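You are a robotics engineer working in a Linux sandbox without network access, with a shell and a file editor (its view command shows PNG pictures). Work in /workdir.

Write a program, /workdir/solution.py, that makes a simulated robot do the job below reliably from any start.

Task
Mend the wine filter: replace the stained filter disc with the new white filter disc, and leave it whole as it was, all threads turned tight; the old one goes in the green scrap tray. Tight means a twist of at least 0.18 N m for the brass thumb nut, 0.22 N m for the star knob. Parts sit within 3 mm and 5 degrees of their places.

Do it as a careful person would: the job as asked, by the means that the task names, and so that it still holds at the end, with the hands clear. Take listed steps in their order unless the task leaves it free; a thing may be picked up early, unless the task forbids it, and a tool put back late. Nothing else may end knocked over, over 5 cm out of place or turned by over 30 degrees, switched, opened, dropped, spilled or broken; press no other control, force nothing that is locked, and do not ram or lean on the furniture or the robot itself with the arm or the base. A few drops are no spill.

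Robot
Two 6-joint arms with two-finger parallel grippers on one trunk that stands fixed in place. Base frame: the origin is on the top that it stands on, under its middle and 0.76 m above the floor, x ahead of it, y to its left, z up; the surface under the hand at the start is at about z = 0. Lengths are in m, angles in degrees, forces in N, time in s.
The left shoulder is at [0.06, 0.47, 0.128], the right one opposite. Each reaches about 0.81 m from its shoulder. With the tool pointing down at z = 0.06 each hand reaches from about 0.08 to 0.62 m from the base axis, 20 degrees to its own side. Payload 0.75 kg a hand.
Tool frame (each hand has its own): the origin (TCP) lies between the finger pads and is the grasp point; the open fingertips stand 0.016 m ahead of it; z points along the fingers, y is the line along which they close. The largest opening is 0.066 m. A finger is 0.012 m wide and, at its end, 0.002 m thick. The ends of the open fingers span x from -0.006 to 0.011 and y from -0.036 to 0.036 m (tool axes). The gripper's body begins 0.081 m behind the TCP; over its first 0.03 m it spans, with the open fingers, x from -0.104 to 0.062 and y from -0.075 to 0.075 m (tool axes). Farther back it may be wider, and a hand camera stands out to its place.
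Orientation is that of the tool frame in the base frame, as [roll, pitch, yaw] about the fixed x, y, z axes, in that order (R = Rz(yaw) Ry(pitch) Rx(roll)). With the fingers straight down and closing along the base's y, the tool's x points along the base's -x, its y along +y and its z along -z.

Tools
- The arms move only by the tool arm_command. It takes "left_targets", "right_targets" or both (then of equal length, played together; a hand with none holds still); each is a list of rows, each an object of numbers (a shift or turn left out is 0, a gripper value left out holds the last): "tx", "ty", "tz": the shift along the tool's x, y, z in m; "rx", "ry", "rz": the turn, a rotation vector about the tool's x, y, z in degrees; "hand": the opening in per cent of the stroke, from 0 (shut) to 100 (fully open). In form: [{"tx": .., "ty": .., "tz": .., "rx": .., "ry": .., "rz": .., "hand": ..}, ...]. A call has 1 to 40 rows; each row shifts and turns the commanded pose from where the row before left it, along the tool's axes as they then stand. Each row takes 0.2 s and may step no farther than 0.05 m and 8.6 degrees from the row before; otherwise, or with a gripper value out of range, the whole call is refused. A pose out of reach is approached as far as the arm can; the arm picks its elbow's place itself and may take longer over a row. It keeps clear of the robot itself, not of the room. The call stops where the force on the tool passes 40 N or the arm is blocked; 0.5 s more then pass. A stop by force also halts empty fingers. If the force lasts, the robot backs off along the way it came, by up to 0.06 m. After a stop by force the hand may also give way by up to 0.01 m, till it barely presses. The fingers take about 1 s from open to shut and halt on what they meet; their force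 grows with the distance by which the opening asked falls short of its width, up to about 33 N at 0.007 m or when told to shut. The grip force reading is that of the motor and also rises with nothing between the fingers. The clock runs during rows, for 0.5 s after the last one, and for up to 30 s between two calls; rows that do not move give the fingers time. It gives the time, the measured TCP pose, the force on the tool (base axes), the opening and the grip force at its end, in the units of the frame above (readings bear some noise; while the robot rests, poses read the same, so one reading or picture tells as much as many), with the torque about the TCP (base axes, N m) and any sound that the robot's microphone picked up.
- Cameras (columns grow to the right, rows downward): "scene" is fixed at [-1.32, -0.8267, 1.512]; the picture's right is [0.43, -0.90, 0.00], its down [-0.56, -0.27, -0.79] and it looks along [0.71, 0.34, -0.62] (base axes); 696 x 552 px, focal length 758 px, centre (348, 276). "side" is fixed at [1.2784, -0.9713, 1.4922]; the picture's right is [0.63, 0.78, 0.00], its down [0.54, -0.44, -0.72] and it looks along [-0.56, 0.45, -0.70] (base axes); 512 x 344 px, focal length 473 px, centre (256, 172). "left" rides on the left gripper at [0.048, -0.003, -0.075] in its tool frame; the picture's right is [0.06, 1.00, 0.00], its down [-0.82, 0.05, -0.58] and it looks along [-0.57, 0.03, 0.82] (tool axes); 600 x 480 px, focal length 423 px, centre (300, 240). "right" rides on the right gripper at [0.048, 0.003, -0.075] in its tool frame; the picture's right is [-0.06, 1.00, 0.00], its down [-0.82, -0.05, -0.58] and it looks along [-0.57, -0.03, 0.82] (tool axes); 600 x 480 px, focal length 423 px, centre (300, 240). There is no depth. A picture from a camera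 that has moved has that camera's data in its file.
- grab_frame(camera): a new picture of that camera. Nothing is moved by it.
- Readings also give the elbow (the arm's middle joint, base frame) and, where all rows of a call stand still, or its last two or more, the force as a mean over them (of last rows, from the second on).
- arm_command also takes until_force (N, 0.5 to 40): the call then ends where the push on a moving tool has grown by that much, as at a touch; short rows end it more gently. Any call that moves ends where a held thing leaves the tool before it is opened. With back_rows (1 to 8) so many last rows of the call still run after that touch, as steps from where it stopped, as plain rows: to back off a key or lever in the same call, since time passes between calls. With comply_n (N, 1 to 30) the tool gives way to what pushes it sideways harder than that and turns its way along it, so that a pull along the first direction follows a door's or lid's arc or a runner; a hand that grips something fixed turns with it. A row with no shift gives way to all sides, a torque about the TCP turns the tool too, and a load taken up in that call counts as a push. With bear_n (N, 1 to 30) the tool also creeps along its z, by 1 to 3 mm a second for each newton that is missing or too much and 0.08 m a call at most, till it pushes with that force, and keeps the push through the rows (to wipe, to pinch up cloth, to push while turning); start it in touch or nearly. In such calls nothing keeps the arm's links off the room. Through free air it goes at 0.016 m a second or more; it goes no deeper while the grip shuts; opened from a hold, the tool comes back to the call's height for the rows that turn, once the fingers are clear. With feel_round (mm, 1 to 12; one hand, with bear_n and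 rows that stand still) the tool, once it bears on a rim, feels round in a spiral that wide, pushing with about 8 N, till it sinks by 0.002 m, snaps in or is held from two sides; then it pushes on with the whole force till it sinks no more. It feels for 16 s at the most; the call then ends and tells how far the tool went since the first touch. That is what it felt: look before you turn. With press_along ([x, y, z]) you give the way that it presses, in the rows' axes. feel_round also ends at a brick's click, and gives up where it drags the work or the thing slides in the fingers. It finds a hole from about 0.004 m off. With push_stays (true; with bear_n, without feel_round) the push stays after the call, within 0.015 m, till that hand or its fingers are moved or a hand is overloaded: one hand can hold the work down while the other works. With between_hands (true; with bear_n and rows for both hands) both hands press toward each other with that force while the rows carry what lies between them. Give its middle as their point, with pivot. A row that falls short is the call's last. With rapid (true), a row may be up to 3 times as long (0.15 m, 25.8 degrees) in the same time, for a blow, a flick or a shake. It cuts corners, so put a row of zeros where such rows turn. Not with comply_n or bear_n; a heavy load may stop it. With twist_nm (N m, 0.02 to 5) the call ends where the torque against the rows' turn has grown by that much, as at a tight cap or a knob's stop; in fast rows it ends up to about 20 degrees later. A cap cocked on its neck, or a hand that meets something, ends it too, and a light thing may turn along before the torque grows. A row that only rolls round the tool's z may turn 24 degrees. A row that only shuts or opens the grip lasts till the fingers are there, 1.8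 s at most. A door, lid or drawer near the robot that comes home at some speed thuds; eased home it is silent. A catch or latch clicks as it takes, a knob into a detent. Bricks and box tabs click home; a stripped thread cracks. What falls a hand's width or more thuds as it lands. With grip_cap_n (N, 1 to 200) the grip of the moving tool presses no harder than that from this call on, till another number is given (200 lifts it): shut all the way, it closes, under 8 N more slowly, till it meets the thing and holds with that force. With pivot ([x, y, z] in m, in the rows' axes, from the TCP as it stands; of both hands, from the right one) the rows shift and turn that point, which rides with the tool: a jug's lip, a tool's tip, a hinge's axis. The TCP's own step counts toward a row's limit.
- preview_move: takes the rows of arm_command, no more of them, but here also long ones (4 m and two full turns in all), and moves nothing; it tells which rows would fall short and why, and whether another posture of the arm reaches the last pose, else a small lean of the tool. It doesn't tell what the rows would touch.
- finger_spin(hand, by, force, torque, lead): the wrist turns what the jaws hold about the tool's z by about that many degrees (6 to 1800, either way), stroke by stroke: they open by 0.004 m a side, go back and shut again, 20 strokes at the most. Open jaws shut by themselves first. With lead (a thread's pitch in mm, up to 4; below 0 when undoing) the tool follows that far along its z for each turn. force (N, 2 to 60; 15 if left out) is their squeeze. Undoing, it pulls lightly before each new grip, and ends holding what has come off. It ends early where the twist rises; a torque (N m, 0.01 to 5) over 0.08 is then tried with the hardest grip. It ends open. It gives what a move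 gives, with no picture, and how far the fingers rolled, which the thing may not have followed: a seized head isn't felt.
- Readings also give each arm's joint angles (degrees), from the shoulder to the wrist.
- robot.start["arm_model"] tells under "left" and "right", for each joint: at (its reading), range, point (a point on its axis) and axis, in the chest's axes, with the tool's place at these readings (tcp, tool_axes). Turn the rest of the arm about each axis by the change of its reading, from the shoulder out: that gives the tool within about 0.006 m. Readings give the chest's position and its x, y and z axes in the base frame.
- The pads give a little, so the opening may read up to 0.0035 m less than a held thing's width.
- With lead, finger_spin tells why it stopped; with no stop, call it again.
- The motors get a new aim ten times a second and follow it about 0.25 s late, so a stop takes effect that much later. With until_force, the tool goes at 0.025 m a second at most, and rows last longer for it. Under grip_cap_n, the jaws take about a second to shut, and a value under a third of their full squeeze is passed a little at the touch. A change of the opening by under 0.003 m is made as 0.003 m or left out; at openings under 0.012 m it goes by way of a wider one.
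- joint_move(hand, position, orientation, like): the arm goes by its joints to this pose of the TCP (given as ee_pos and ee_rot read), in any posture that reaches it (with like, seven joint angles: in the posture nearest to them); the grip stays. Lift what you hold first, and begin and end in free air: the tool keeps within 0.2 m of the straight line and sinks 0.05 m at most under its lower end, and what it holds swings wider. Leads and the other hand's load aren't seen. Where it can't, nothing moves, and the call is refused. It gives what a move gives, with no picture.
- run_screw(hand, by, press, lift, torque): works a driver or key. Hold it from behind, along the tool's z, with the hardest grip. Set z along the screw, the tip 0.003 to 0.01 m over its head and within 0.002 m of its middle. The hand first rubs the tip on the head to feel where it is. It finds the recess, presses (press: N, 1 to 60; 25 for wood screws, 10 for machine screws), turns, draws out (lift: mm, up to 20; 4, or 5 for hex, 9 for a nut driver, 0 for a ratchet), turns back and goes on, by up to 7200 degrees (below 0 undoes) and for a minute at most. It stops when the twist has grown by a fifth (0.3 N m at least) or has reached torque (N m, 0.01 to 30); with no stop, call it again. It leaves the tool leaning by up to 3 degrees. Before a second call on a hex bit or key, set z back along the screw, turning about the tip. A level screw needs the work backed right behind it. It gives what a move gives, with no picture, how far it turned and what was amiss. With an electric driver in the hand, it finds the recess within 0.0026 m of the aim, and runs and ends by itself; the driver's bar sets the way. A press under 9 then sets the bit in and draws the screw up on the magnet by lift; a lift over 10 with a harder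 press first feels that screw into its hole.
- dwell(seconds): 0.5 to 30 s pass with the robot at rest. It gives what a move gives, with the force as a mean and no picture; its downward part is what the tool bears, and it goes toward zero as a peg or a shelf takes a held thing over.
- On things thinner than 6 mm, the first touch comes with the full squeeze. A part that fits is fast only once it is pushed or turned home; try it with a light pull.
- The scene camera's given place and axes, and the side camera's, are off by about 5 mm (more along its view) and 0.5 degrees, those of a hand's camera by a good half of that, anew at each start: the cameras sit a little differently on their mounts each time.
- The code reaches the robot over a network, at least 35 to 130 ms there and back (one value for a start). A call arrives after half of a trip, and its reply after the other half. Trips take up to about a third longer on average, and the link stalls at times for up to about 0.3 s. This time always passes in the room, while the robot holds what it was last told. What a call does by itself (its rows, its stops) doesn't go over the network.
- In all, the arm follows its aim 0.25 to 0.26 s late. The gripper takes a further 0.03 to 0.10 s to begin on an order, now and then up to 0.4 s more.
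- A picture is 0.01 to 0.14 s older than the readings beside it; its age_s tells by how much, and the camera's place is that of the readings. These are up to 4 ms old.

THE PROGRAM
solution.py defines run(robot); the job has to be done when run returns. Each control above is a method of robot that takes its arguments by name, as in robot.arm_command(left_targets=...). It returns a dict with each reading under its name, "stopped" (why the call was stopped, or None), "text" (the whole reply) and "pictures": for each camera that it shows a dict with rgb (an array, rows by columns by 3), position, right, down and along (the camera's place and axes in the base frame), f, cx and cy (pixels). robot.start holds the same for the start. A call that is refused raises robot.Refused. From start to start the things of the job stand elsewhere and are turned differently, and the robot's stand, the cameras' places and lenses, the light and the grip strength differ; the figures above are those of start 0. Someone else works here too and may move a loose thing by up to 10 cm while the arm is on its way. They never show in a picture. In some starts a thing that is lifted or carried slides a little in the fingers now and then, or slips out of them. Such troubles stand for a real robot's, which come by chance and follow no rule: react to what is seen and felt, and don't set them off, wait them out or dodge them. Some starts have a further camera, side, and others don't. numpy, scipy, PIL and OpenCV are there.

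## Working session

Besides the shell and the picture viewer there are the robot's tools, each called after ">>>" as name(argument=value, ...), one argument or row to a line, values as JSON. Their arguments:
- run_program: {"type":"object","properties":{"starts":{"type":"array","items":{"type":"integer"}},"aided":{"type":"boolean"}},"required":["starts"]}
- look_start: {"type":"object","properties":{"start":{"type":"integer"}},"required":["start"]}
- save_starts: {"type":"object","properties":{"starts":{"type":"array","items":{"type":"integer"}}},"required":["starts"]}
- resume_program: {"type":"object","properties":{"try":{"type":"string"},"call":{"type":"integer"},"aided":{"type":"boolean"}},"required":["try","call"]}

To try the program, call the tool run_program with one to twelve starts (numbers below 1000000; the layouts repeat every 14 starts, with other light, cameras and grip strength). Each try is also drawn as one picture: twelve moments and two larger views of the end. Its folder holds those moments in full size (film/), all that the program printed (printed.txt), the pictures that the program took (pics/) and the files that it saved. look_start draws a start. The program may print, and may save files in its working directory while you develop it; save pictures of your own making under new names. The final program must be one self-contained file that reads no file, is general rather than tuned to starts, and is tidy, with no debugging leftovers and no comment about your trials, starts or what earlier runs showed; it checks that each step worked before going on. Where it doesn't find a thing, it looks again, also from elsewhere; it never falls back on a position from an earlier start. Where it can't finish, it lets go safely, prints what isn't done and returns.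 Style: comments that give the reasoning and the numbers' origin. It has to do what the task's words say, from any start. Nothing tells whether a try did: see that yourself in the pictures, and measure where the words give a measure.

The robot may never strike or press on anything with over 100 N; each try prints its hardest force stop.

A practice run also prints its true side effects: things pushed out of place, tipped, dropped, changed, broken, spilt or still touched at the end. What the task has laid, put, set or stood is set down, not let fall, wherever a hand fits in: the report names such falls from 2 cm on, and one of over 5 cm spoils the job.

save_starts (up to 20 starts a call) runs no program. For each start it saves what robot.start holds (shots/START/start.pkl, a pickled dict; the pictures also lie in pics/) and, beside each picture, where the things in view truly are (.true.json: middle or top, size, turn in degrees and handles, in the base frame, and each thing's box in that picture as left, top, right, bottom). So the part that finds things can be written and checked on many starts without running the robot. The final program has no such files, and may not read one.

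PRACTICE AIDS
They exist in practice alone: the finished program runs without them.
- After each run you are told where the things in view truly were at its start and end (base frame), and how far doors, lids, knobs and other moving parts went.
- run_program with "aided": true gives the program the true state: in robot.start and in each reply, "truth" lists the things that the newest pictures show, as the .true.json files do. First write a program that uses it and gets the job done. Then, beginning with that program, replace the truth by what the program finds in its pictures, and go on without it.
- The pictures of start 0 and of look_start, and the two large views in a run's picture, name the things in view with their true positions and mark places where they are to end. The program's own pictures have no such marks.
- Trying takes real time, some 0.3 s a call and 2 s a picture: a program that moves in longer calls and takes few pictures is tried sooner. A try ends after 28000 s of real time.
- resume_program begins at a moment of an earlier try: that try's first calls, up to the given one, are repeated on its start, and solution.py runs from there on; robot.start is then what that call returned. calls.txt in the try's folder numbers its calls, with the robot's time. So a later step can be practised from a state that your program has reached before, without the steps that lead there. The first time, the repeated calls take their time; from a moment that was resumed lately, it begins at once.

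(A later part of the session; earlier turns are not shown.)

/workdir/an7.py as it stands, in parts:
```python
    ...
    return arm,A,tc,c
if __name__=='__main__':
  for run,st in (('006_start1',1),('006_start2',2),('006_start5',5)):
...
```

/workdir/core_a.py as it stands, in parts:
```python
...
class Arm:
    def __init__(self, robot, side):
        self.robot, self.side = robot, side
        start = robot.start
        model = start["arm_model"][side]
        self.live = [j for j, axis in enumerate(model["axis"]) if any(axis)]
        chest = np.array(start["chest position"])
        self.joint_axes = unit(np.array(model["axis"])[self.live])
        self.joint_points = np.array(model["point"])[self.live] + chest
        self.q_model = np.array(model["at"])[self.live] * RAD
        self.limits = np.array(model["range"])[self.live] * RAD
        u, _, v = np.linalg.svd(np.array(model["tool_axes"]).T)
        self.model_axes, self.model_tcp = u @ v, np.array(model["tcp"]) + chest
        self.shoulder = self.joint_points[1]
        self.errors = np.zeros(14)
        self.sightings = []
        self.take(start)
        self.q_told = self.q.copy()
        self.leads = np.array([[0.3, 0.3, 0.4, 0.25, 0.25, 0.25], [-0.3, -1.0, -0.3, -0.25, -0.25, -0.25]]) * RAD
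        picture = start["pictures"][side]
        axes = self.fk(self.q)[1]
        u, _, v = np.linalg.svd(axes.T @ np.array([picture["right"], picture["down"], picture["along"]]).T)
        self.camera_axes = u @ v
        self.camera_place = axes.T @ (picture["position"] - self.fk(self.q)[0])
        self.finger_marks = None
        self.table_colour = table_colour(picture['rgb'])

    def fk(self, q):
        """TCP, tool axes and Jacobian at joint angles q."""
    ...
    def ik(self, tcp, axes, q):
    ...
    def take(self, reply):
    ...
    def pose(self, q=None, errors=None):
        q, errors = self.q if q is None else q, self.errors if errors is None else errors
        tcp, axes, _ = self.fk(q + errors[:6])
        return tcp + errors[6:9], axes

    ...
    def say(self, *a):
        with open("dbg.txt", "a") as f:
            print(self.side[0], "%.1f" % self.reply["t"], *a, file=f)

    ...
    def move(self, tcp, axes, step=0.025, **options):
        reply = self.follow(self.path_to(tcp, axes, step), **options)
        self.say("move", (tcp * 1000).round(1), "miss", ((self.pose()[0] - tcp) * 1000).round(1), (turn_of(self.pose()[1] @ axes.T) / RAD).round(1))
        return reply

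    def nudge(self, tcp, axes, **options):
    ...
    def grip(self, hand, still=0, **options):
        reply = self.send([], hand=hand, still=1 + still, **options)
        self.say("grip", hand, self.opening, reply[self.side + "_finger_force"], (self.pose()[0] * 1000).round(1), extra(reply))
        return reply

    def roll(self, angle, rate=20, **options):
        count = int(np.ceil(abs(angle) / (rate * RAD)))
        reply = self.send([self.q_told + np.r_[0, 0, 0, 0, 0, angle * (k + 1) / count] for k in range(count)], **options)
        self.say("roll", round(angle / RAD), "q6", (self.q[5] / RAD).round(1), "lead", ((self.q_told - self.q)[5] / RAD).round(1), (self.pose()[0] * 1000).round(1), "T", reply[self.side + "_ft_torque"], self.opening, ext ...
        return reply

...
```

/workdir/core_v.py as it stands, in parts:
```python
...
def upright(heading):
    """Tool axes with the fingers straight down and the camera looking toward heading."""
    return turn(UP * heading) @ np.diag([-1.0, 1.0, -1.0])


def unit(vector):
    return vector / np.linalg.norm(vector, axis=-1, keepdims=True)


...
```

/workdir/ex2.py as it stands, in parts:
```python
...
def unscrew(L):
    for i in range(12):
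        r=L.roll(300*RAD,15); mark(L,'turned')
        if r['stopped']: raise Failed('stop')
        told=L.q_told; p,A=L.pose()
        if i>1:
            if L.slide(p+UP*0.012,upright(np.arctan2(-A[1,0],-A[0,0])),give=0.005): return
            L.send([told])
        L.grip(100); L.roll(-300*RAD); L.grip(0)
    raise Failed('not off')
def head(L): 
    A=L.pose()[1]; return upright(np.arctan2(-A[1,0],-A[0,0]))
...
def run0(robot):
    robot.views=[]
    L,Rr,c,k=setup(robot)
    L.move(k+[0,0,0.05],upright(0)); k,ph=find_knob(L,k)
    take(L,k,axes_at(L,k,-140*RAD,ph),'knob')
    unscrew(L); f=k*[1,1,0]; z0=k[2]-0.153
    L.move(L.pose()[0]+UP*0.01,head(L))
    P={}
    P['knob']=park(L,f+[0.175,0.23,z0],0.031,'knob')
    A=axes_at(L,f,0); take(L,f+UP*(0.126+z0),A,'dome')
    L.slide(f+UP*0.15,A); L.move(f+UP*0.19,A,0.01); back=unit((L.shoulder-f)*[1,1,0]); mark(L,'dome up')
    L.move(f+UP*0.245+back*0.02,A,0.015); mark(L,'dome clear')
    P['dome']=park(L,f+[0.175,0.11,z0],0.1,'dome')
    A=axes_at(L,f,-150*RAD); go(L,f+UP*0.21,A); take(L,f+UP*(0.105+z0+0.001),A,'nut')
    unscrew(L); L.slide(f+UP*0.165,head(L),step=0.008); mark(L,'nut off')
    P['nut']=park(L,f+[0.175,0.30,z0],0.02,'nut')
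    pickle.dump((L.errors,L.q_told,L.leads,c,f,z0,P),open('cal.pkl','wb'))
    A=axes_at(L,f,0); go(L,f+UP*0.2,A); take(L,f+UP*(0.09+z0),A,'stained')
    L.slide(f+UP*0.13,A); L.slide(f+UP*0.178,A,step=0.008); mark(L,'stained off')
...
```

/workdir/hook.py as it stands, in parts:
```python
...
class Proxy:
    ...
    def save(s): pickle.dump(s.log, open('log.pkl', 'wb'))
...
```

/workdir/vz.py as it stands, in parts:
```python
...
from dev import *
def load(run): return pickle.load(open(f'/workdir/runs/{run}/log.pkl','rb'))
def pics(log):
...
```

>>> run_program(
  starts=[1],
  aided=true,
)

```text
start 1: the program crashed; ended at 199 s after 141 calls; force stops 0; side effects: filter dome is still touched; picture: runs/013_start1/film.png
truly, at the start (base frame, m): white filter disc middle [0.245, -0.007, 0.048], turned -90.0 degrees; white filter disc middle [0.27, 0.208, 0.028], turned -90.0 degrees; filter dome middle [0.245, -0.007, 0.078], turned -90.0 degrees; brass thumb nut middle [0.245, -0.007, 0.097], turned -90.0 degrees; star knob middle [0.245, -0.007, 0.14], turned -90.0 degrees; stained filter disc middle [0.245, -0.007, 0.076], turned -90.0 degrees; green scrap tray top [0.314, -0.229, 0.004], turned -102.0 degrees; wine filter base middle [0.245, -0.007, 0.067], turned -90.0 degrees; disc board middle [0.27, 0.208, 0.015], turned -90.0 degrees; scrap tray middle [0.314, -0.229, 0.014], turned -102.0 degrees; glass middle [0.603, 0.15, 0.045], turned -170.0 degrees; water carafe middle [0.61, 0.278, 0.105], turned 180.0 degrees
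truly, at the end (base frame, m): white filter disc middle [0.245, -0.007, 0.048], turned -90.0 degrees; white filter disc middle [0.27, 0.208, 0.028], turned -90.0 degrees; filter dome middle [0.237, 0.01, 0.194], turned -90.0 degrees; brass thumb nut middle [0.245, -0.007, 0.097], turned -90.0 degrees; star knob middle [0.42, 0.219, 0.014], turned 10.0 degrees; stained filter disc middle [0.245, -0.007, 0.076], turned -90.0 degrees; green scrap tray top [0.314, -0.229, 0.004], turned -102.0 degrees; wine filter base middle [0.245, -0.007, 0.067], turned -90.0 degrees; disc board middle [0.27, 0.208, 0.015], turned -90.0 degrees; scrap tray middle [0.314, -0.229, 0.014], turned -102.0 degrees; wine filter leaflet middle [0.54, -0.415, 0.133], turned -89.0 degrees; glass middle [0.603, 0.15, 0.045], turned -170.0 degrees
Traceback (most recent call last):
  File "/workdir/ex2.py", line 56, in run
    try: run0(robot)
         ~~~~^^^^^^^
  File "/workdir/ex2.py", line 47, in run0
    P['dome']=park(L,f+[0.175,0.11,z0],0.1,'dome')
              ~~~~^^^^^^^^^^^^^^^^^^^^^^^^^^^^^^^^
  File "/workdir/ex2.py", line 31, in park
    go(L,np.r_[spot[:2],z],A); mark(L,'held '+tag); L.move(spot+UP*(height+0.025),A)
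    ~~^^^^^^^^^^^^^^^^^^^^^^^
  File "/workdir/ex2.py", line 14, in go
    L.move(p,A,step)
    ~~~~~~^^^^^^^^^^
  File "/workdir/core_a.py", line 205, in move
    reply = self.follow(self.path_to(tcp, axes, step), **options)
                        ~~~~~~~~~~~~^^^^^^^^^^^^^^^^^
  File "/workdir/core_a.py", line 200, in path_to
    raise Failed("out of reach")
core_a.Failed: out of reach
```

```bash
cd /workdir && tail -n +20 runs/013_start1/dbg.txt | grep -v nudge | grep -v "roll -300" | tr -s ' ' | cut -c1-150
```

```text
l 29.9 roll -204 q6 -140.4 lead -0.3 [250.6 -12.9 200.5] T [0.01, 0.06, 0.12] 0.0659 []
l 30.9 move [251.2 -12.7 206.7] miss [ 1.2 -1.3 -1. ] [ 0.1 -0.3 -0.1]
l 30.9 # hover knob 20 white (245, -7, 48) t0 y-90.0; white (270, 208, 28) t0 y-90.0; dome (245, -7, 78) t0 y-90.0; nut (245, -7, 97) t0 y-90.0; knob 
l 34.9 # near knob 25 
l 43.2 grip 0 0.0394 33.1 [251. -11.7 154.8] []
l 43.2 # grip knob 34 
l 48.2 roll 300 q6 153.8 lead 0.4 [251.6 -11.8 155.5] T [-0.15, 0.3, -0.17] 0.0394 []
l 48.2 # turned 36 knob (245, -7, 141) t0 y-150.0
l 49.5 grip 100 0.0659 0.1 [249.8 -13.4 155.2] []
l 55.0 grip 0 0.0394 32.9 [251. -12. 154.5] []
l 60.0 roll 300 q6 154.2 lead 0.0 [251.6 -11.8 155.1] T [-0.03, 0.43, -0.16] 0.0394 []
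l 60.0 # turned 41 knob (245, -7, 142) t0 y148.0
l 61.2 grip 100 0.0659 0.0 [250. -13.7 155.2] []
l 66.8 grip 0 0.0394 33.3 [250.7 -12. 153.7] []
l 71.8 roll 300 q6 154.0 lead 0.2 [251.5 -11.4 154.2] T [0.28, 0.26, -0.12] 0.0394 []
l 71.8 # turned 46 knob (245, -7, 143) t0 y85.0
l 74.7 blocked at [251.4 -11.4 154.1]
l 76.8 grip 100 0.0659 0.1 [250.7 -12.2 154. ] []
l 82.4 grip 0 0.0392 33.3 [250.6 -11.9 154.1] []
l 87.3 roll 300 q6 154.2 lead 0.0 [251.7 -11.1 154.5] T [0.03, 0.07, -0.17] 0.0392 []
l 87.3 # turned 55 knob (245, -7, 144) t0 y23.0
l 90.2 blocked at [251.4 -11. 154.4]
l 92.5 grip 100 0.0659 0.2 [249.4 -12.3 155.1] []
l 97.6 grip 0 0.0389 32.6 [251.6 -12.2 154.8] []
l 102.6 roll 300 q6 153.9 lead 0.3 [251.7 -12.3 155.3] T [-0.16, 0.23, -0.15] 0.0386 []
l 102.6 # turned 64 knob (245, -7, 145) t0 y-41.0
l 105.5 blocked at [251.6 -12.4 155.2]
l 107.7 grip 100 0.0656 0.2 [249.8 -13.9 155.4] []
l 113.3 grip 0 0.0383 32.8 [251.2 -12.3 154.6] []
l 118.2 roll 300 q6 154.3 lead -0.1 [251.6 -11.8 155.6] T [-0.24, 0.12, -0.17] 0.0383 []
l 118.2 # turned 73 knob (245, -7, 146) t0 y-104.0
l 121.1 blocked at [251.5 -11.8 155.4]
l 123.2 grip 100 0.0659 0.1 [248.2 -13.8 155.5] []
l 128.5 grip 0 0.0386 32.7 [249.9 -11.7 153.5] []
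l 133.5 roll 300 q6 154.4 lead -0.2 [251.6 -10.7 154.5] T [-0.14, 0.15, -0.13] 0.0386 []
l 133.5 # turned 82 knob (245, -7, 147) t0 y-165.0
l 136.4 blocked at [251.3 -10.6 154.2]
l 138.5 grip 100 0.0659 0.0 [249.3 -12.7 154.5] []
l 144.2 grip 0 0.0386 32.5 [251.1 -12.3 153.2] []
l 149.1 roll 300 q6 154.4 lead -0.3 [251.6 -12.4 153.6] T [0.14, 0.07, -0.1] 0.0386 []
l 149.1 # turned 91 knob (245, -8, 147) t1 y133.0
l 154.0 move [251.5 -12.5 176.2] miss [-0.5 -0.7 1.1] [-0.1 0.1 0.8]
l 156.3 roll -156 q6 0.6 lead -1.1 [250.9 -14.1 176.8] T [0.0, -0.1, 0.09] 0.0386 []
l 159.5 move [426.2 217.3 177.3] miss [-2.3 4.9 -0.5] [-1. 0.6 0.9]
l 159.5 # held knob 99 knob (419, 226, 165) t3 y10.0
l 161.3 move [426.2 217.3 54.7] miss [-2.7 0.6 -4.4] [-0.3 0.5 0.5]
l 168.9 blocked at [427.2 216.3 25.3]
l 171.0 grip 100 0.0659 0.0 [426.9 215.5 25.4] []
l 171.0 # parked knob 111 knob (420, 219, 14) t0 y10.0
l 172.2 move [426.9 215.5 75.4] miss [-2.1 1.3 4. ] [-0.4 -0.3 0.1]
l 172.2 # parked above knob 113 
l 174.3 move [426.2 217.3 210. ] miss [-3. 2.4 -1.5] [0.4 0.1 0.1]
l 177.4 move [251.2 -12.7 179.7] miss [-3.3 -2. 1.1] [ 0.2 -0.2 0.5]
l 177.4 # hover dome 116 
l 184.1 # near dome 124 
l 190.1 grip 0 0.0351 32.8 [251.9 -12.9 127.8] []
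l 190.1 # grip dome 131 
l 197.5 move [251.2 -12.7 190. ] miss [ 2.2 0.6 -0.8] [ 0.8 -0.4 -0.1]
l 197.5 # dome up 139 dome (247, -6, 139) t1 y-91.0
l 199.1 move [243.8 5.9 245. ] miss [ 0.1 -1.8 -1. ] [ 0.2 -0.2 0.1]
l 199.1 # dome clear 141 dome (237, 10, 194) t0 y-90.0
```

```bash
cd /workdir && python3 - <<'E'
s=open('ex2.py').read()
s=s.replace("f+[0.175,0.23,z0]","f+[0.16,0.08,z0]").replace("f+[0.175,0.11,z0]","f+[0.175,0.2,z0]").replace("f+[0.175,0.30,z0]","f+[0.16,0.31,z0]")
s=s.replace("""    for i in range(12):
        r=L.roll""","""    p0=L.pose()[0]
    for i in range(12):
        r=L.roll""").replace("L.grip(100); L.roll(-300*RAD); L.grip(0)","L.grip(100); L.roll(-300*RAD); L.nudge(p0+UP*(0.001*i+0.001),head(L)); L.grip(0)").replace("if i>1:","if i>1 and (i>5 or L.opening<0.035):")
open('ex2.py','w').write(s)
E
```

```text
(no output)
```

>>> run_program(
  starts=[1],
  aided=true,
)

```text
start 1: the program crashed; ended at 249 s after 177 calls; force stops 0; side effects: none; picture: runs/014_start1/film.png
truly, at the start (base frame, m): white filter disc middle [0.245, -0.007, 0.048], turned -90.0 degrees; white filter disc middle [0.27, 0.208, 0.028], turned -90.0 degrees; filter dome middle [0.245, -0.007, 0.078], turned -90.0 degrees; brass thumb nut middle [0.245, -0.007, 0.097], turned -90.0 degrees; star knob middle [0.245, -0.007, 0.14], turned -90.0 degrees; stained filter disc middle [0.245, -0.007, 0.076], turned -90.0 degrees; green scrap tray top [0.314, -0.229, 0.004], turned -102.0 degrees; wine filter base middle [0.245, -0.007, 0.067], turned -90.0 degrees; disc board middle [0.27, 0.208, 0.015], turned -90.0 degrees; scrap tray middle [0.314, -0.229, 0.014], turned -102.0 degrees; glass middle [0.603, 0.15, 0.045], turned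 -170.0 degrees; water carafe middle [0.61, 0.278, 0.105], turned 180.0 degrees
truly, at the end (base frame, m): white filter disc middle [0.26, -0.013, 0.048], turned -89.0 degrees; white filter disc middle [0.27, 0.208, 0.028], turned -90.0 degrees; filter dome middle [0.416, 0.193, 0.048], turned -52.0 degrees; brass thumb nut middle [0.259, -0.012, 0.1], turned 171.0 degrees; star knob middle [0.405, 0.07, 0.014], turned -104.0 degrees; stained filter disc middle [0.26, -0.013, 0.076], turned -89.0 degrees; green scrap tray top [0.314, -0.229, 0.004], turned -102.0 degrees; wine filter base middle [0.259, -0.012, 0.067], turned -89.0 degrees; disc board middle [0.27, 0.208, 0.015], turned -90.0 degrees; scrap tray middle [0.314, -0.229, 0.014], turned -102.0 degrees; glass middle [0.603, 0.15, 0.045], turned -170.0 degrees; wine filter leaflet middle [0.54, -0.415, 0.133], turned -89.0 degrees; water carafe middle [0.61, 0.278, 0.105], turned 180.0 degrees
Traceback (most recent call last):
  File "/workdir/ex2.py", line 57, in run
    try: run0(robot)
         ~~~~^^^^^^^
  File "/workdir/ex2.py", line 50, in run0
    unscrew(L); L.slide(f+UP*0.165,head(L),step=0.008); mark(L,'nut off')
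    ~~~~~~~^^^
  File "/workdir/ex2.py", line 19, in unscrew
    if r['stopped']: raise Failed('stop')
                     ^^^^^^^^^^^^^^^^^^^^
core_a.Failed: stop
```

```bash
cd /workdir && awk '/held knob/{p=1} p' runs/014_start1/dbg.txt | grep -v nudge | grep -v "roll -300" | grep -v "grip 100" | tr -s ' ' | cut -c1-130
```

```text
l 148.3 # held knob 89 knob (407, 73, 167) t1 y-104.0
l 150.4 move [411.2 67.5 54.8] miss [ 2.1 -1.4 0.1] [-0.5 -0.1 0.5]
l 158.0 blocked at [410.9 67.3 29.8]
l 160.1 # parked knob 101 knob (405, 70, 14) t0 y-104.0
l 161.3 move [410.8 67.4 79.8] miss [-1.6 1.8 -0.7] [ 0.2 0.4 -0.1]
l 161.3 # parked above knob 103 
l 163.3 move [411.2 67.5 210. ] miss [-1.5 0.9 0.4] [0.1 0.2 0.2]
l 165.6 move [251.2 -12.5 179.8] miss [-3.9 -0.5 -1.1] [ 0.5 -0.3 -0.5]
l 165.6 # hover dome 106 
l 173.4 # near dome 115 
l 180.4 grip 0 0.0343 32.7 [259.5 -9.5 128.5] []
l 180.4 # grip dome 123 dome (251, 1, 78) t0 y-81.0
l 185.1 move [251.2 -12.5 190. ] miss [-15.6 -5.9 -5. ] [ 0.3 0.7 -1.6]
l 185.1 # dome up 128 dome (226, -8, 134) t1 y-84.0
l 186.9 move [243.9 6.1 245. ] miss [0.1 0.7 2.6] [-0.2 -0.4 -0. ]
l 186.9 # dome clear 130 dome (236, 17, 197) t0 y-82.0
l 190.0 move [426.2 187.5 247.6] miss [-2.3 3.1 -4.5] [-0.9 0.8 0.5]
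l 190.0 # held dome 132 dome (415, 197, 191) t1 y-51.0
l 191.8 move [426.2 187.5 123.8] miss [-4.5 -3.3 -8.4] [-0. 0.7 -0.6]
l 196.5 blocked at [426.1 186.8 100.2]
l 198.6 # parked dome 141 dome (416, 193, 48) t0 y-52.0
l 200.0 move [425. 185.8 150.2] miss [-2.8 0.3 3.7] [-0.4 0.1 -0.1]
l 200.0 # parked above dome 143 
l 201.4 move [426.2 187.5 210. ] miss [0. 2.5 1.6] [-0.2 -0.1 -0. ]
l 203.8 roll -144 q6 -149.5 lead -1.0 [427.5 190.1 211.7] T [0.05, 0.01, 0.11] 0.0659 []
l 206.7 move [251.2 -12.5 210. ] miss [-3.9 -3.3 2.9] [-0. -0.3 -0.4]
l 208.2 move [251.2 -12.5 159.8] miss [-1.4 -3.1 0.3] [-0.4 -0.1 0. ]
l 208.2 # hover nut 148 
l 213.9 # near nut 155 
l 221.0 grip 0 0.0286 32.8 [261. -5.7 108. ] []
l 221.0 # grip nut 163 
l 226.0 roll 300 q6 144.2 lead -0.1 [258.6 -6.2 107.9] T [0.12, 0.25, -0.18] 0.0286 []
l 226.0 # turned 165 nut (252, 1, 99) t0 y-145.0
l 233.7 grip 0 0.0286 32.7 [260.1 -5.1 110.2] []
l 238.6 roll 300 q6 143.0 lead -0.3 [258.2 -6. 111.5] T [-0.19, -0.12, -0.17] 0.0286 []
l 238.6 # turned 171 nut (252, 1, 100) t0 y154.0
l 246.2 grip 0 0.0278 32.8 [263.9 -8.5 111.8] []
l 248.9 REBASE stopped in row 10 (left hand): the held thing left the tool; the commanded pose is now the measured one ['stopped i
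l 248.9 roll 300 q6 -31.2 lead 0.0 [277. 2.3 112.3] T [0.05, 0.07, 0.15] 0.0 ['stopped in row 10 (left hand): the held thing left 
l 248.9 # turned 177 white (260, -13, 48) t0 y-89.0; white (270, 208, 28) t0 y-90.0; nut (259, -12, 100) t0 y171.0; stained (260, 
```

```bash
cd /workdir && awk '/grip knob/{p=1} /held knob/{p=0} p' runs/014_start1/dbg.txt | tr -s ' ' | cut -c1-140
```

```text
l 42.1 # grip knob 33 
l 47.1 roll 300 q6 153.6 lead 0.2 [251.6 -11.7 154.6] T [0.04, 0.41, -0.15] 0.0394 []
l 47.1 # turned 35 knob (245, -7, 141) t0 y-150.0
l 48.1 grip 100 0.0659 0.0 [250.8 -15.1 153.9] []
l 52.0 roll -300 q6 -145.7 lead -0.5 [249.8 -14.9 153.5] T [0.01, -0.06, 0.15] 0.0659 []
l 53.0 nudge [250.9 -11.8 155.1] [-0.8 1.7 -0.4] [ 0.3 -0.1 -0.1]
l 54.6 grip 0 0.0394 33.0 [248.8 -10.9 155.4] []
l 59.6 roll 300 q6 153.4 lead 0.4 [258.5 -1.2 156.5] T [0.05, 0.42, -0.15] 0.0394 []
l 59.6 # turned 41 white (252, 1, 48) t0 y-81.0; dome (252, 1, 78) t0 y-81.0; nut (252, 1, 97) t0 y-81.0; knob (252, 1, 142) t0 y150.0; stai
l 60.8 grip 100 0.0659 0.0 [254.3 -5.9 156.3] []
l 64.8 roll -300 q6 -145.5 lead -0.7 [254.5 -6.6 156.9] T [-0.15, -0.01, 0.08] 0.0659 []
l 65.7 nudge [250.9 -11.8 156.1] [-0.9 -1.8 -0.7] [ 0.3 -0.2 -1.1]
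l 67.3 grip 0 0.0386 32.8 [262.4 -7. 154.9] []
l 72.3 roll 300 q6 153.5 lead 0.3 [258.2 -8.8 155.8] T [0.21, 0.58, -0.15] 0.0386 []
l 72.3 # turned 47 knob (252, 1, 143) t0 y69.0
l 73.5 grip 100 0.0656 0.0 [250.5 -13.6 155.9] []
l 77.4 roll -300 q6 -145.4 lead -0.8 [250.1 -13.7 153.4] T [-0.15, -0.11, 0.07] 0.0656 []
l 78.4 nudge [250.9 -11.8 157.1] [-1.3 2.3 0. ] [ 0.6 -0.1 -0.4]
l 79.5 grip 0 0.0389 33.4 [257.8 -3.8 157.3] []
l 84.5 roll 300 q6 153.7 lead 0.1 [258.4 -3.5 158.3] T [0.26, 0.57, -0.12] 0.0386 []
l 84.5 # turned 53 knob (252, 1, 143) t0 y-18.0
l 85.7 grip 100 0.0656 0.0 [253.6 -6.1 158.4] []
l 89.7 roll -300 q6 -145.7 lead -0.5 [254.1 -8.9 159.7] T [0.09, -0.04, 0.13] 0.0656 []
l 90.6 nudge [250.9 -11.8 158.1] [0.1 1.7 0.5] [ 0.3 -0. -0.4]
l 92.3 grip 0 0.0394 32.7 [260.1 -5.1 158.8] []
l 97.2 roll 300 q6 153.7 lead 0.1 [258.5 -6.1 158.7] T [0.07, 0.35, -0.17] 0.0394 []
l 97.2 # turned 59 knob (252, 1, 144) t0 y-90.0
l 98.5 grip 100 0.0656 0.1 [250.6 -11.2 158.9] []
l 102.4 roll -300 q6 -145.4 lead -0.8 [250.9 -12. 157.8] T [-0.02, 0.08, 0.13] 0.0656 []
l 103.3 nudge [250.9 -11.8 159.1] [-0.2 -0.4 0. ] [-0.2 -0.3 -0.2]
l 105.0 grip 0 0.0386 32.8 [260.2 -5.5 158.8] []
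l 109.9 roll 300 q6 153.8 lead -0.0 [258.5 -6.6 159.7] T [0.29, 0.57, -0.12] 0.0383 []
l 109.9 # turned 65 knob (252, 1, 145) t0 y-164.0
l 111.2 grip 100 0.0659 0.1 [249.1 -10.6 159.8] []
l 115.1 roll -300 q6 -145.6 lead -0.6 [248.4 -12.1 161.8] T [-0.09, -0.05, 0.08] 0.0659 []
l 116.0 nudge [250.9 -11.8 160.1] [-0.7 -0.8 1.7] [-0.4 -0.4 0.1]
l 117.7 grip 0 0.0383 33.0 [261.2 -5.7 160.8] []
l 122.6 roll 300 q6 153.9 lead -0.2 [258.6 -7.1 161.6] T [0.17, 0.53, -0.12] 0.0383 []
l 122.6 # turned 71 knob (252, 1, 146) t0 y106.0
l 123.7 nudge [258.6 -7.1 165.6] [-0.1 -0.1 -4.1] [ 0.5 -0.1 0.2]
l 124.6 nudge [258.6 -7.1 165.5] [-0.1 -0.1 -4. ] [ 0.5 -0.1 0.2]
l 125.5 nudge [258.6 -7.1 165.5] [-0.1 -0.1 -4.1] [ 0.5 -0.1 0.2]
l 125.5 blocked at [258.5 -7.2 161.4]
l 128.0 grip 100 0.0659 0.1 [257.4 -9.8 161.4] []
l 132.0 roll -300 q6 -145.5 lead -0.7 [256.4 -11.1 159.7] T [0.07, -0.05, 0.13] 0.0659 []
l 132.9 nudge [250.9 -11.8 161.1] [-0.3 -0.5 -0.1] [ 0. -0.1 -0.7]
l 134.1 grip 0 0.0394 33.0 [259.9 -5.6 161.4] []
l 139.0 roll 300 q6 154.2 lead -0.4 [258.2 -6.5 162.9] T [-0.03, -0.05, -0.1] 0.0394 []
l 139.0 # turned 81 knob (252, 0, 148) t1 y36.0
l 140.1 nudge [258.2 -6.5 166.9] [ 1.4 -1.5 -2. ] [-0.4 0. 0.4]
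l 141.0 nudge [258.2 -6.5 168.9] [ 0.2 0.6 -0.9] [-0.1 0.2 0.5]
l 141.9 nudge [258.2 -6.5 172. ] [-0.4 0.2 -1. ] [-0.2 0.1 0.5]
l 142.9 nudge [258.2 -6.5 174.9] [ 0.5 -0.6 -0.5] [0.2 0.2 0.4]
l 143.8 move [258.7 -7.1 184.4] miss [ 0.2 -0.5 -1.2] [0.1 0.1 0.8]
l 146.2 roll -155 q6 0.7 lead -1.2 [259.6 -8. 184.2] T [-0.13, 0.0, 0.09] 0.0394 []
l 148.3 move [411.2 67.5 183.2] miss [ 0.6 2.5 -0.4] [-0.2 0.4 0.8]
```

```bash
cd /workdir && cat > an9.py <<'E'
import pickle,sys,numpy as np
np.set_printoptions(suppress=True, precision=2, linewidth=250)
log=pickle.load(open('runs/014_start1/log.pkl','rb'))
for i in list(range(64,78))+list(range(93,102)):
    n,kw,r=log[i]
    if n=='arm_command':
        rows=kw['left_targets']; s={k:round(sum(x.get(k,0) for x in rows)*(1000 if k[0]=='t' else 1),1) for k in ('tx','ty','tz','rz')}
        print(i,r['t'],s,r['left_ee_pos'],r['left_force'],r['left_ft_torque'],r['left_grip_width'])
print([ (t['name'],t.get('size')) for t in log[0][2]['truth']])
E
python3 an9.py; cat > pv.py <<'E'
import pickle,sys,numpy as np,cv2
from PIL import Image
def load(run):
    import glob; d=glob.glob('/workdir/runs/%03d_*'%run)[0]
    return pickle.load(open(d+'/log.pkl','rb')),pickle.load(open(d+'/views.pkl','rb'))
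if __name__=='__main__':
    log,views=load(int(sys.argv[1])); ims=[]
    for v in views:
        if any(a in v[0] for a in sys.argv[3:]):
            im=log[v[2]][2]['pictures'][v[1]]['rgb'].copy(); cv2.putText(im,'%s %d'%(v[0],v[2]),(5,25),0,0.8,(255,0,0),2); ims.append(im)
    c=int(sys.argv[2])
    while len(ims)%c: ims.append(ims[0]*0)
    im=np.vstack([np.hstack(ims[i:i+c]) for i in range(0,len(ims),c)]); s=min(1,1600/im.shape[1])
    Image.fromarray(cv2.resize(im,None,fx=s,fy=s,interpolation=cv2.INTER_AREA)).save('/workdir/v/a.png')
E
python3 pv.py 14 4 hover near held "parked above" "dome clear"
```

```text
64 109.9 {'tx': 0.2, 'ty': 0.3, 'tz': -0.0, 'rz': -300.0} [0.2563, -0.0092, 0.159] [3.0, 1.6, -0.1] [0.29, 0.57, -0.12] 0.0383
66 111.2 {'tx': 0, 'ty': 0, 'tz': 0, 'rz': 0} [0.2469, -0.0133, 0.159] [0.3, 2.4, -1.6] [0.1, -0.01, -0.07] 0.0659
67 115.1 {'tx': -0.1, 'ty': -0.3, 'tz': 0.0, 'rz': 300.0} [0.2461, -0.0148, 0.1609] [-0.2, -1.7, -1.2] [-0.09, -0.05, 0.08] 0.0659
68 116.0 {'tx': 4.6, 'ty': -2.8, 'tz': 9.1, 'rz': -0.6} [0.2479, -0.0153, 0.161] [-3.3, 7.5, -1.1] [0.1, 0.08, 0.04] 0.0659
69 117.7 {'tx': 0, 'ty': 0, 'tz': 0, 'rz': 0} [0.259, -0.0083, 0.16] [-3.7, 17.2, 0.0] [-0.05, -0.19, 0.07] 0.0383
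70 122.6 {'tx': 0.2, 'ty': 0.3, 'tz': -0.0, 'rz': -300.0} [0.2564, -0.0097, 0.1608] [-2.2, 11.3, 0.1] [0.17, 0.53, -0.12] 0.0383
72 123.7 {'tx': -0.4, 'ty': -2.1, 'tz': -17.3, 'rz': -0.2} [0.2563, -0.0098, 0.1607] [-1.6, 9.6, -10.1] [0.03, 0.07, -0.04] 0.0383
73 124.6 {'tx': -0.1, 'ty': -0.3, 'tz': -2.4, 'rz': -0.0} [0.2563, -0.0098, 0.1607] [-5.9, 22.8, -20.6] [-0.13, -0.13, -0.07] 0.0383
74 125.5 {'tx': -0.1, 'ty': -0.3, 'tz': -2.4, 'rz': -0.0} [0.2563, -0.0098, 0.1606] [1.3, 0.8, -10.8] [0.22, -0.1, -0.02] 0.0383
75 126.5 {'tx': -0.2, 'ty': 3.0, 'tz': 22.0, 'rz': 0.3} [0.2564, -0.0097, 0.1608] [-4.0, 15.8, -1.7] [-0.12, 0.21, -0.09] 0.0383
76 128.0 {'tx': 0, 'ty': 0, 'tz': 0, 'rz': 0} [0.2551, -0.0124, 0.1605] [-2.6, 12.3, -3.0] [0.16, -0.03, -0.02] 0.0659
77 132.0 {'tx': -0.1, 'ty': -0.3, 'tz': 0.0, 'rz': 300.0} [0.2541, -0.0137, 0.1588] [-1.9, 2.7, -0.8] [0.07, -0.05, 0.13] 0.0659
93 153.2 {'tx': 1.1, 'ty': 0.3, 'tz': -4.6, 'rz': 0.0} [0.4079, 0.0644, 0.0408] [10.1, -11.9, -0.8] [0.03, 0.11, -0.02] 0.0394
94 154.2 {'tx': 3.0, 'ty': 3.1, 'tz': 16.1, 'rz': -0.4} [0.4077, 0.0647, 0.0372] [1.4, -4.3, 2.9] [0.16, 0.01, 0.09] 0.0394
95 155.1 {'tx': -0.6, 'ty': 0.1, 'tz': 3.3, 'rz': -0.0} [0.4079, 0.0644, 0.0343] [2.3, -2.5, 2.2] [0.14, 0.04, 0.07] 0.0394
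96 156.1 {'tx': 1.0, 'ty': -0.3, 'tz': 4.5, 'rz': 0.0} [0.4068, 0.065, 0.0302] [-4.8, 4.4, 1.3] [0.0, -0.11, 0.07] 0.0394
97 157.0 {'tx': -0.4, 'ty': 0.4, 'tz': 4.1, 'rz': -0.0} [0.4078, 0.0649, 0.0284] [-0.9, 0.8, 5.7] [0.16, 0.04, 0.15] 0.0394
98 158.0 {'tx': -0.1, 'ty': -0.2, 'tz': 3.1, 'rz': 0.0} [0.4079, 0.0649, 0.0284] [-4.1, 2.1, 7.8] [0.21, 0.08, 0.12] 0.0394
99 158.9 {'tx': -2.4, 'ty': -2.9, 'tz': -14.0, 'rz': 0.1} [0.4078, 0.065, 0.0284] [5.5, -5.7, -0.2] [0.14, 0.07, -0.01] 0.0394
100 160.1 {'tx': 0, 'ty': 0, 'tz': 0, 'rz': 0} [0.4078, 0.065, 0.0284] [4.5, -6.1, -1.1] [0.09, 0.03, -0.04] 0.0659
[('white filter disc', [0.1, 0.1, 0.028]), ('white filter disc', [0.1, 0.1, 0.028]), ('filter dome', [0.126, 0.126, 0.096]), ('brass thumb nut', [0.03, 0.03, 0.015]), ('star knob', [0.041, 0.041, 0.027]), ('stained filter disc', [0.1, 0.1, 0.028]), ('green scrap tray', [0.14, 0.14]), ('wine filter base', [0.215, 0.16, 0.134]), ('disc board', [0.15, 0.15, 0.03]), ('scrap tray', [0.15, 0.15, 0.028]), ('glass', [0.068, 0.065, 0.09]), ('water carafe', [0.104, 0.101, 0.211])]
```

View /workdir/v/a.png

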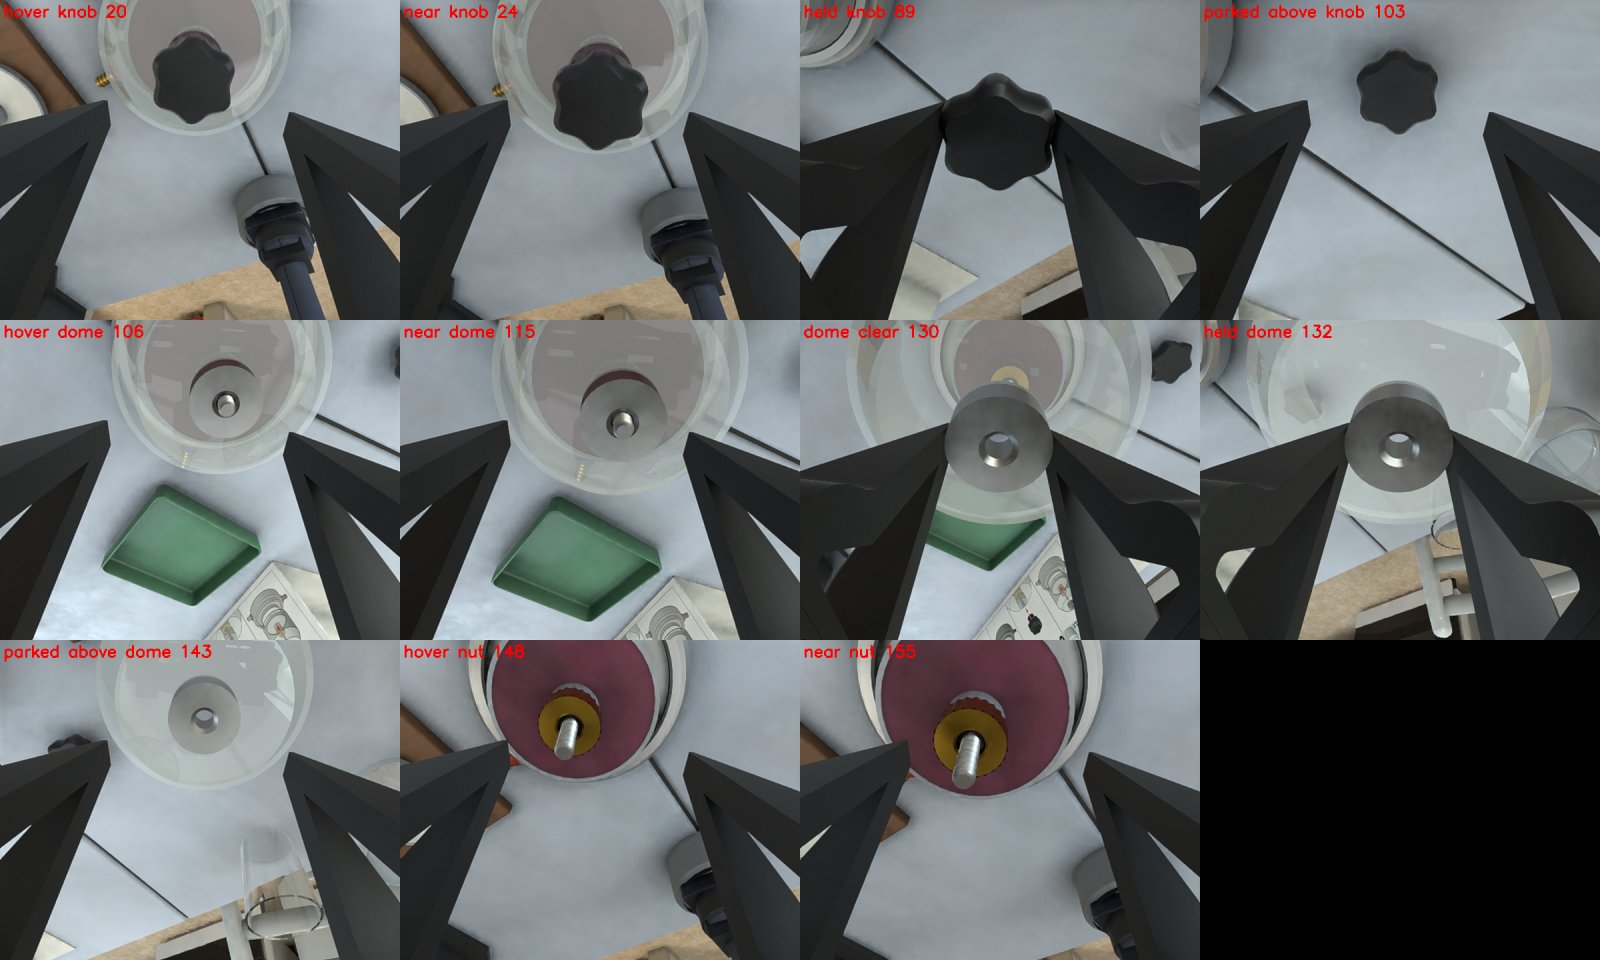

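```bash
cd /workdir
cp ex2.py ex3.py; cat > ex2.py <<'E'
from ex1 import *
def run0(robot):
    L,Rr=Arm(robot,'left'),Arm(robot,'right')
    Rr.move(np.array([0.2,-0.35,0.3]),upright(0))
    P=np.array([0.245,-0.007,0.225]); A=upright(-0.5)
    L.move(P,A)
    rad=unit((P-L.shoulder)*[1,1,0]); B=np.array([rad,np.cross(UP,rad),UP])
    def go(p):
        t=L.reply['t']
        r=L.take(robot.joint_move(hand='left',position=list(map(float,p)),orientation=list(map(float,Rotation.from_matrix(A).as_euler('xyz',degrees=True))),like=r0['left_joint angles']))
        return np.r_[B@(L.fk(L.q)[0]-p)*1000,B@r['left_force'],r['t']-t]
    r0=L.reply
    for step in (0.001,0.003):
        go(P+UP*0.01)
        E=np.array([go(P-UP*step*k) for k in range(0,14)])
        for n,e in zip('rad tan z Frad Ftan Fz dt'.split(),E.T): L.say(step,n,e.round(1))
    L.say(L.reply['text'])
def run(robot):
    robot=Proxy(robot)
    try: run0(robot)
    finally: robot.save()
E
```

```text
(no output)
```

>>> run_program(
  starts=[1],
  aided=true,
)

```text
start 1: the program ran to its end; ended at 28 s after 32 calls; force stops 0; side effects: none; picture: runs/015_start1/film.png
truly, at the start (base frame, m): white filter disc middle [0.245, -0.007, 0.048], turned -90.0 degrees; white filter disc middle [0.27, 0.208, 0.028], turned -90.0 degrees; filter dome middle [0.245, -0.007, 0.078], turned -90.0 degrees; brass thumb nut middle [0.245, -0.007, 0.097], turned -90.0 degrees; star knob middle [0.245, -0.007, 0.14], turned -90.0 degrees; stained filter disc middle [0.245, -0.007, 0.076], turned -90.0 degrees; green scrap tray top [0.314, -0.229, 0.004], turned -102.0 degrees; wine filter base middle [0.245, -0.007, 0.067], turned -90.0 degrees; disc board middle [0.27, 0.208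, 0.015], turned -90.0 degrees; scrap tray middle [0.314, -0.229, 0.014], turned -102.0 degrees; glass middle [0.603, 0.15, 0.045], turned -170.0 degrees; water carafe middle [0.61, 0.278, 0.105], turned 180.0 degrees
truly, at the end (base frame, m): white filter disc middle [0.245, -0.007, 0.048], turned -90.0 degrees; white filter disc middle [0.27, 0.208, 0.028], turned -90.0 degrees; filter dome middle [0.245, -0.007, 0.078], turned -90.0 degrees; brass thumb nut middle [0.245, -0.007, 0.097], turned -90.0 degrees; star knob middle [0.245, -0.007, 0.14], turned -90.0 degrees; stained filter disc middle [0.245, -0.007, 0.076], turned -90.0 degrees; green scrap tray top [0.314, -0.229, 0.004], turned -102.0 degrees; wine filter base middle [0.245, -0.007, 0.067], turned -90.0 degrees; disc board middle [0.27, 0.208, 0.015], turned -90.0 degrees; scrap tray middle [0.314, -0.229, 0.014], turned -102.0 degrees; wine filter leaflet middle [0.54, -0.415, 0.133], turned -89.0 degrees; glass middle [0.603, 0.15, 0.045], turned -170.0 degrees
```

```bash
cd /workdir && cat runs/015_start1/dbg.txt | tr -s ' ' | grep -v -e ^right_ -e ^left_ -e ^chest
```

```text
r 3.0 move [ 200. -350. 300.] miss [-5.5 -2. 1.7] [ 1. -0.6 -0.2]
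l 4.9 move [245. -7. 225.] miss [0.5 0.7 0.8] [ 0.1 -0.4 0.2]
l 16.4 0.001 rad [1.5 2. 2.3 2.2 2. 2.2 2.7 2.5 2.5 2.3 2. 2. 2.4 2. ]
l 16.4 0.001 tan [-0.5 -0.4 -0.6 -0.6 -0.4 -0.6 -0.6 -0.3 -0.3 -0.2 -0.4 -0.3 -0.4 -0.3]
l 16.4 0.001 z [-14.5 -14.5 -15.8 -16.7 -18. -18.3 -17.3 -19.1 -18.7 -18.2 -19.1 -18. -17.2 -18.9]
l 16.4 0.001 Frad [16.4 16.6 18.4 22. 22.3 23.1 19. 22.2 21.5 22.7 22. 14.9 19.4 21.8]
l 16.4 0.001 Ftan [-0.8 0.1 0.5 -0.3 0.6 -1.1 -0.5 -0.2 0.8 -0.9 -1.6 0.1 -0.2 -1.1]
l 16.4 0.001 Fz [6.1 6.5 6.1 7.9 6.5 5.7 5.5 6.6 6.2 5.9 5.8 3.2 5.5 5.7]
l 16.4 0.001 dt [0.9 0.7 0.8 0.7 0.8 0.7 0.8 0.8 0.7 0.8 0.7 0.8 0.8 0.7]
l 28.3 0.003 rad [2.4 2.5 2.5 2.2 2.5 2.3 2.4 1.7 2.3 1.7 1.6 1.4 1.1 1.6]
l 28.3 0.003 tan [-0.2 -0.1 -0.3 -0.3 -0.1 0.1 -0.1 0.1 0.2 -0.1 -0.1 0.1 0.2 0.1]
l 28.3 0.003 z [-15.6 -18.8 -18.1 -18.3 -17.2 -18.5 -17.9 -18.1 -17.8 -18.3 -18.1 -18.2 -18.1 -17.4]
l 28.3 0.003 Frad [19.3 21.7 22.5 22.2 19.6 22.2 19.6 18.3 19.9 21. 21.3 20.9 20.9 17.9]
l 28.3 0.003 Ftan [-0.2 -0.3 -0.4 -0.6 0.2 -0.9 -0.7 -0.1 -0.4 -0.2 -0.3 -0.1 0.6 -0.8]
l 28.3 0.003 Fz [6. 6.3 5.9 6.4 5.2 5.9 5.8 4.9 5.4 5.2 4.4 4.3 4.5 3.9]
l 28.3 0.003 dt [0.8 0.8 0.7 0.8 0.8 0.7 0.8 0.9 0.8 0.7 0.8 0.8 0.8 0.7]
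l 28.3 t: 28.3
head pan, tilt: [3.1, 59.8]
```

```bash
cd /workdir && cat > ex2.py <<'E'
from ex1 import *
def run0(robot):
    L,Rr=Arm(robot,'left'),Arm(robot,'right')
    Rr.move(np.array([0.2,-0.35,0.3]),upright(0))
    def aim(q):
        p,A,_=L.fk(q); like=np.zeros(7); like[L.live]=q/RAD; L.q_told=q
        return L.take(robot.joint_move(hand='left',position=list(map(float,p)),orientation=list(map(float,Rotation.from_matrix(A).as_euler('xyz',degrees=True))),like=list(map(float,like))))
    P=np.array([0.245,-0.007,0.215]); A=upright(-0.5)
    q0=L.ik(P,A,L.q); aim(q0); L.say('long',(L.q_told-L.q)/RAD)
    for j in (0,1,2,3,4,5):
        E=[]
        for s,n in ((1,7),(-1,12),(1,8)):
            for k in range(n):
                q=L.q_told.copy(); q[j]+=s*0.2*RAD; aim(q); E.append(np.r_[(L.q-q0)/RAD,(q-q0)[j]/RAD])
        E=np.array(E); L.say(j,'q',E[:,j].round(2)); L.say(j,'lead',(E[:,6]-E[:,j]).round(2),'others',np.ptp(E[:,:6],axis=0).round(2))
        aim(q0)
    for a in (-150,150,-150):
        q=q0.copy(); q[5]=a*RAD; aim(q); L.say('roll',(L.q_told-L.q)/RAD,L.reply['left_ee_pos'],L.reply['left_force'],L.reply['left_ft_torque'])
    L.grip(0); L.say((L.q_told-L.q)/RAD,L.reply['left_force'])
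    L.grip(100); L.say((L.q_told-L.q)/RAD,L.reply['left_force'])
    L.roll(100*RAD); L.say((L.q_told-L.q)/RAD,L.reply['left_force'])
def run(robot):
    robot=Proxy(robot)
    try: run0(robot)
    finally: robot.save()
E
```

```text
(no output)
```

>>> run_program(
  starts=[1],
  aided=true,
)

```text
start 1: the program ran to its end; ended at 147 s after 176 calls; force stops 0; side effects: none; picture: runs/016_start1/film.png
truly, at the start (base frame, m): white filter disc middle [0.245, -0.007, 0.048], turned -90.0 degrees; white filter disc middle [0.27, 0.208, 0.028], turned -90.0 degrees; filter dome middle [0.245, -0.007, 0.078], turned -90.0 degrees; brass thumb nut middle [0.245, -0.007, 0.097], turned -90.0 degrees; star knob middle [0.245, -0.007, 0.14], turned -90.0 degrees; stained filter disc middle [0.245, -0.007, 0.076], turned -90.0 degrees; green scrap tray top [0.314, -0.229, 0.004], turned -102.0 degrees; wine filter base middle [0.245, -0.007, 0.067], turned -90.0 degrees; disc board middle [0.27, 0.208, 0.015], turned -90.0 degrees; scrap tray middle [0.314, -0.229, 0.014], turned -102.0 degrees; glass middle [0.603, 0.15, 0.045], turned -170.0 degrees; water carafe middle [0.61, 0.278, 0.105], turned 180.0 degrees
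truly, at the end (base frame, m): white filter disc middle [0.245, -0.007, 0.048], turned -90.0 degrees; white filter disc middle [0.27, 0.208, 0.028], turned -90.0 degrees; filter dome middle [0.245, -0.007, 0.078], turned -90.0 degrees; brass thumb nut middle [0.245, -0.007, 0.097], turned -90.0 degrees; star knob middle [0.245, -0.007, 0.14], turned -90.0 degrees; stained filter disc middle [0.245, -0.007, 0.076], turned -90.0 degrees; green scrap tray top [0.314, -0.229, 0.004], turned -102.0 degrees; wine filter base middle [0.245, -0.007, 0.067], turned -90.0 degrees; disc board middle [0.27, 0.208, 0.015], turned -90.0 degrees; scrap tray middle [0.314, -0.229, 0.014], turned -102.0 degrees; wine filter leaflet middle [0.54, -0.415, 0.133], turned -89.0 degrees; glass middle [0.603, 0.15, 0.045], turned -170.0 degrees
```

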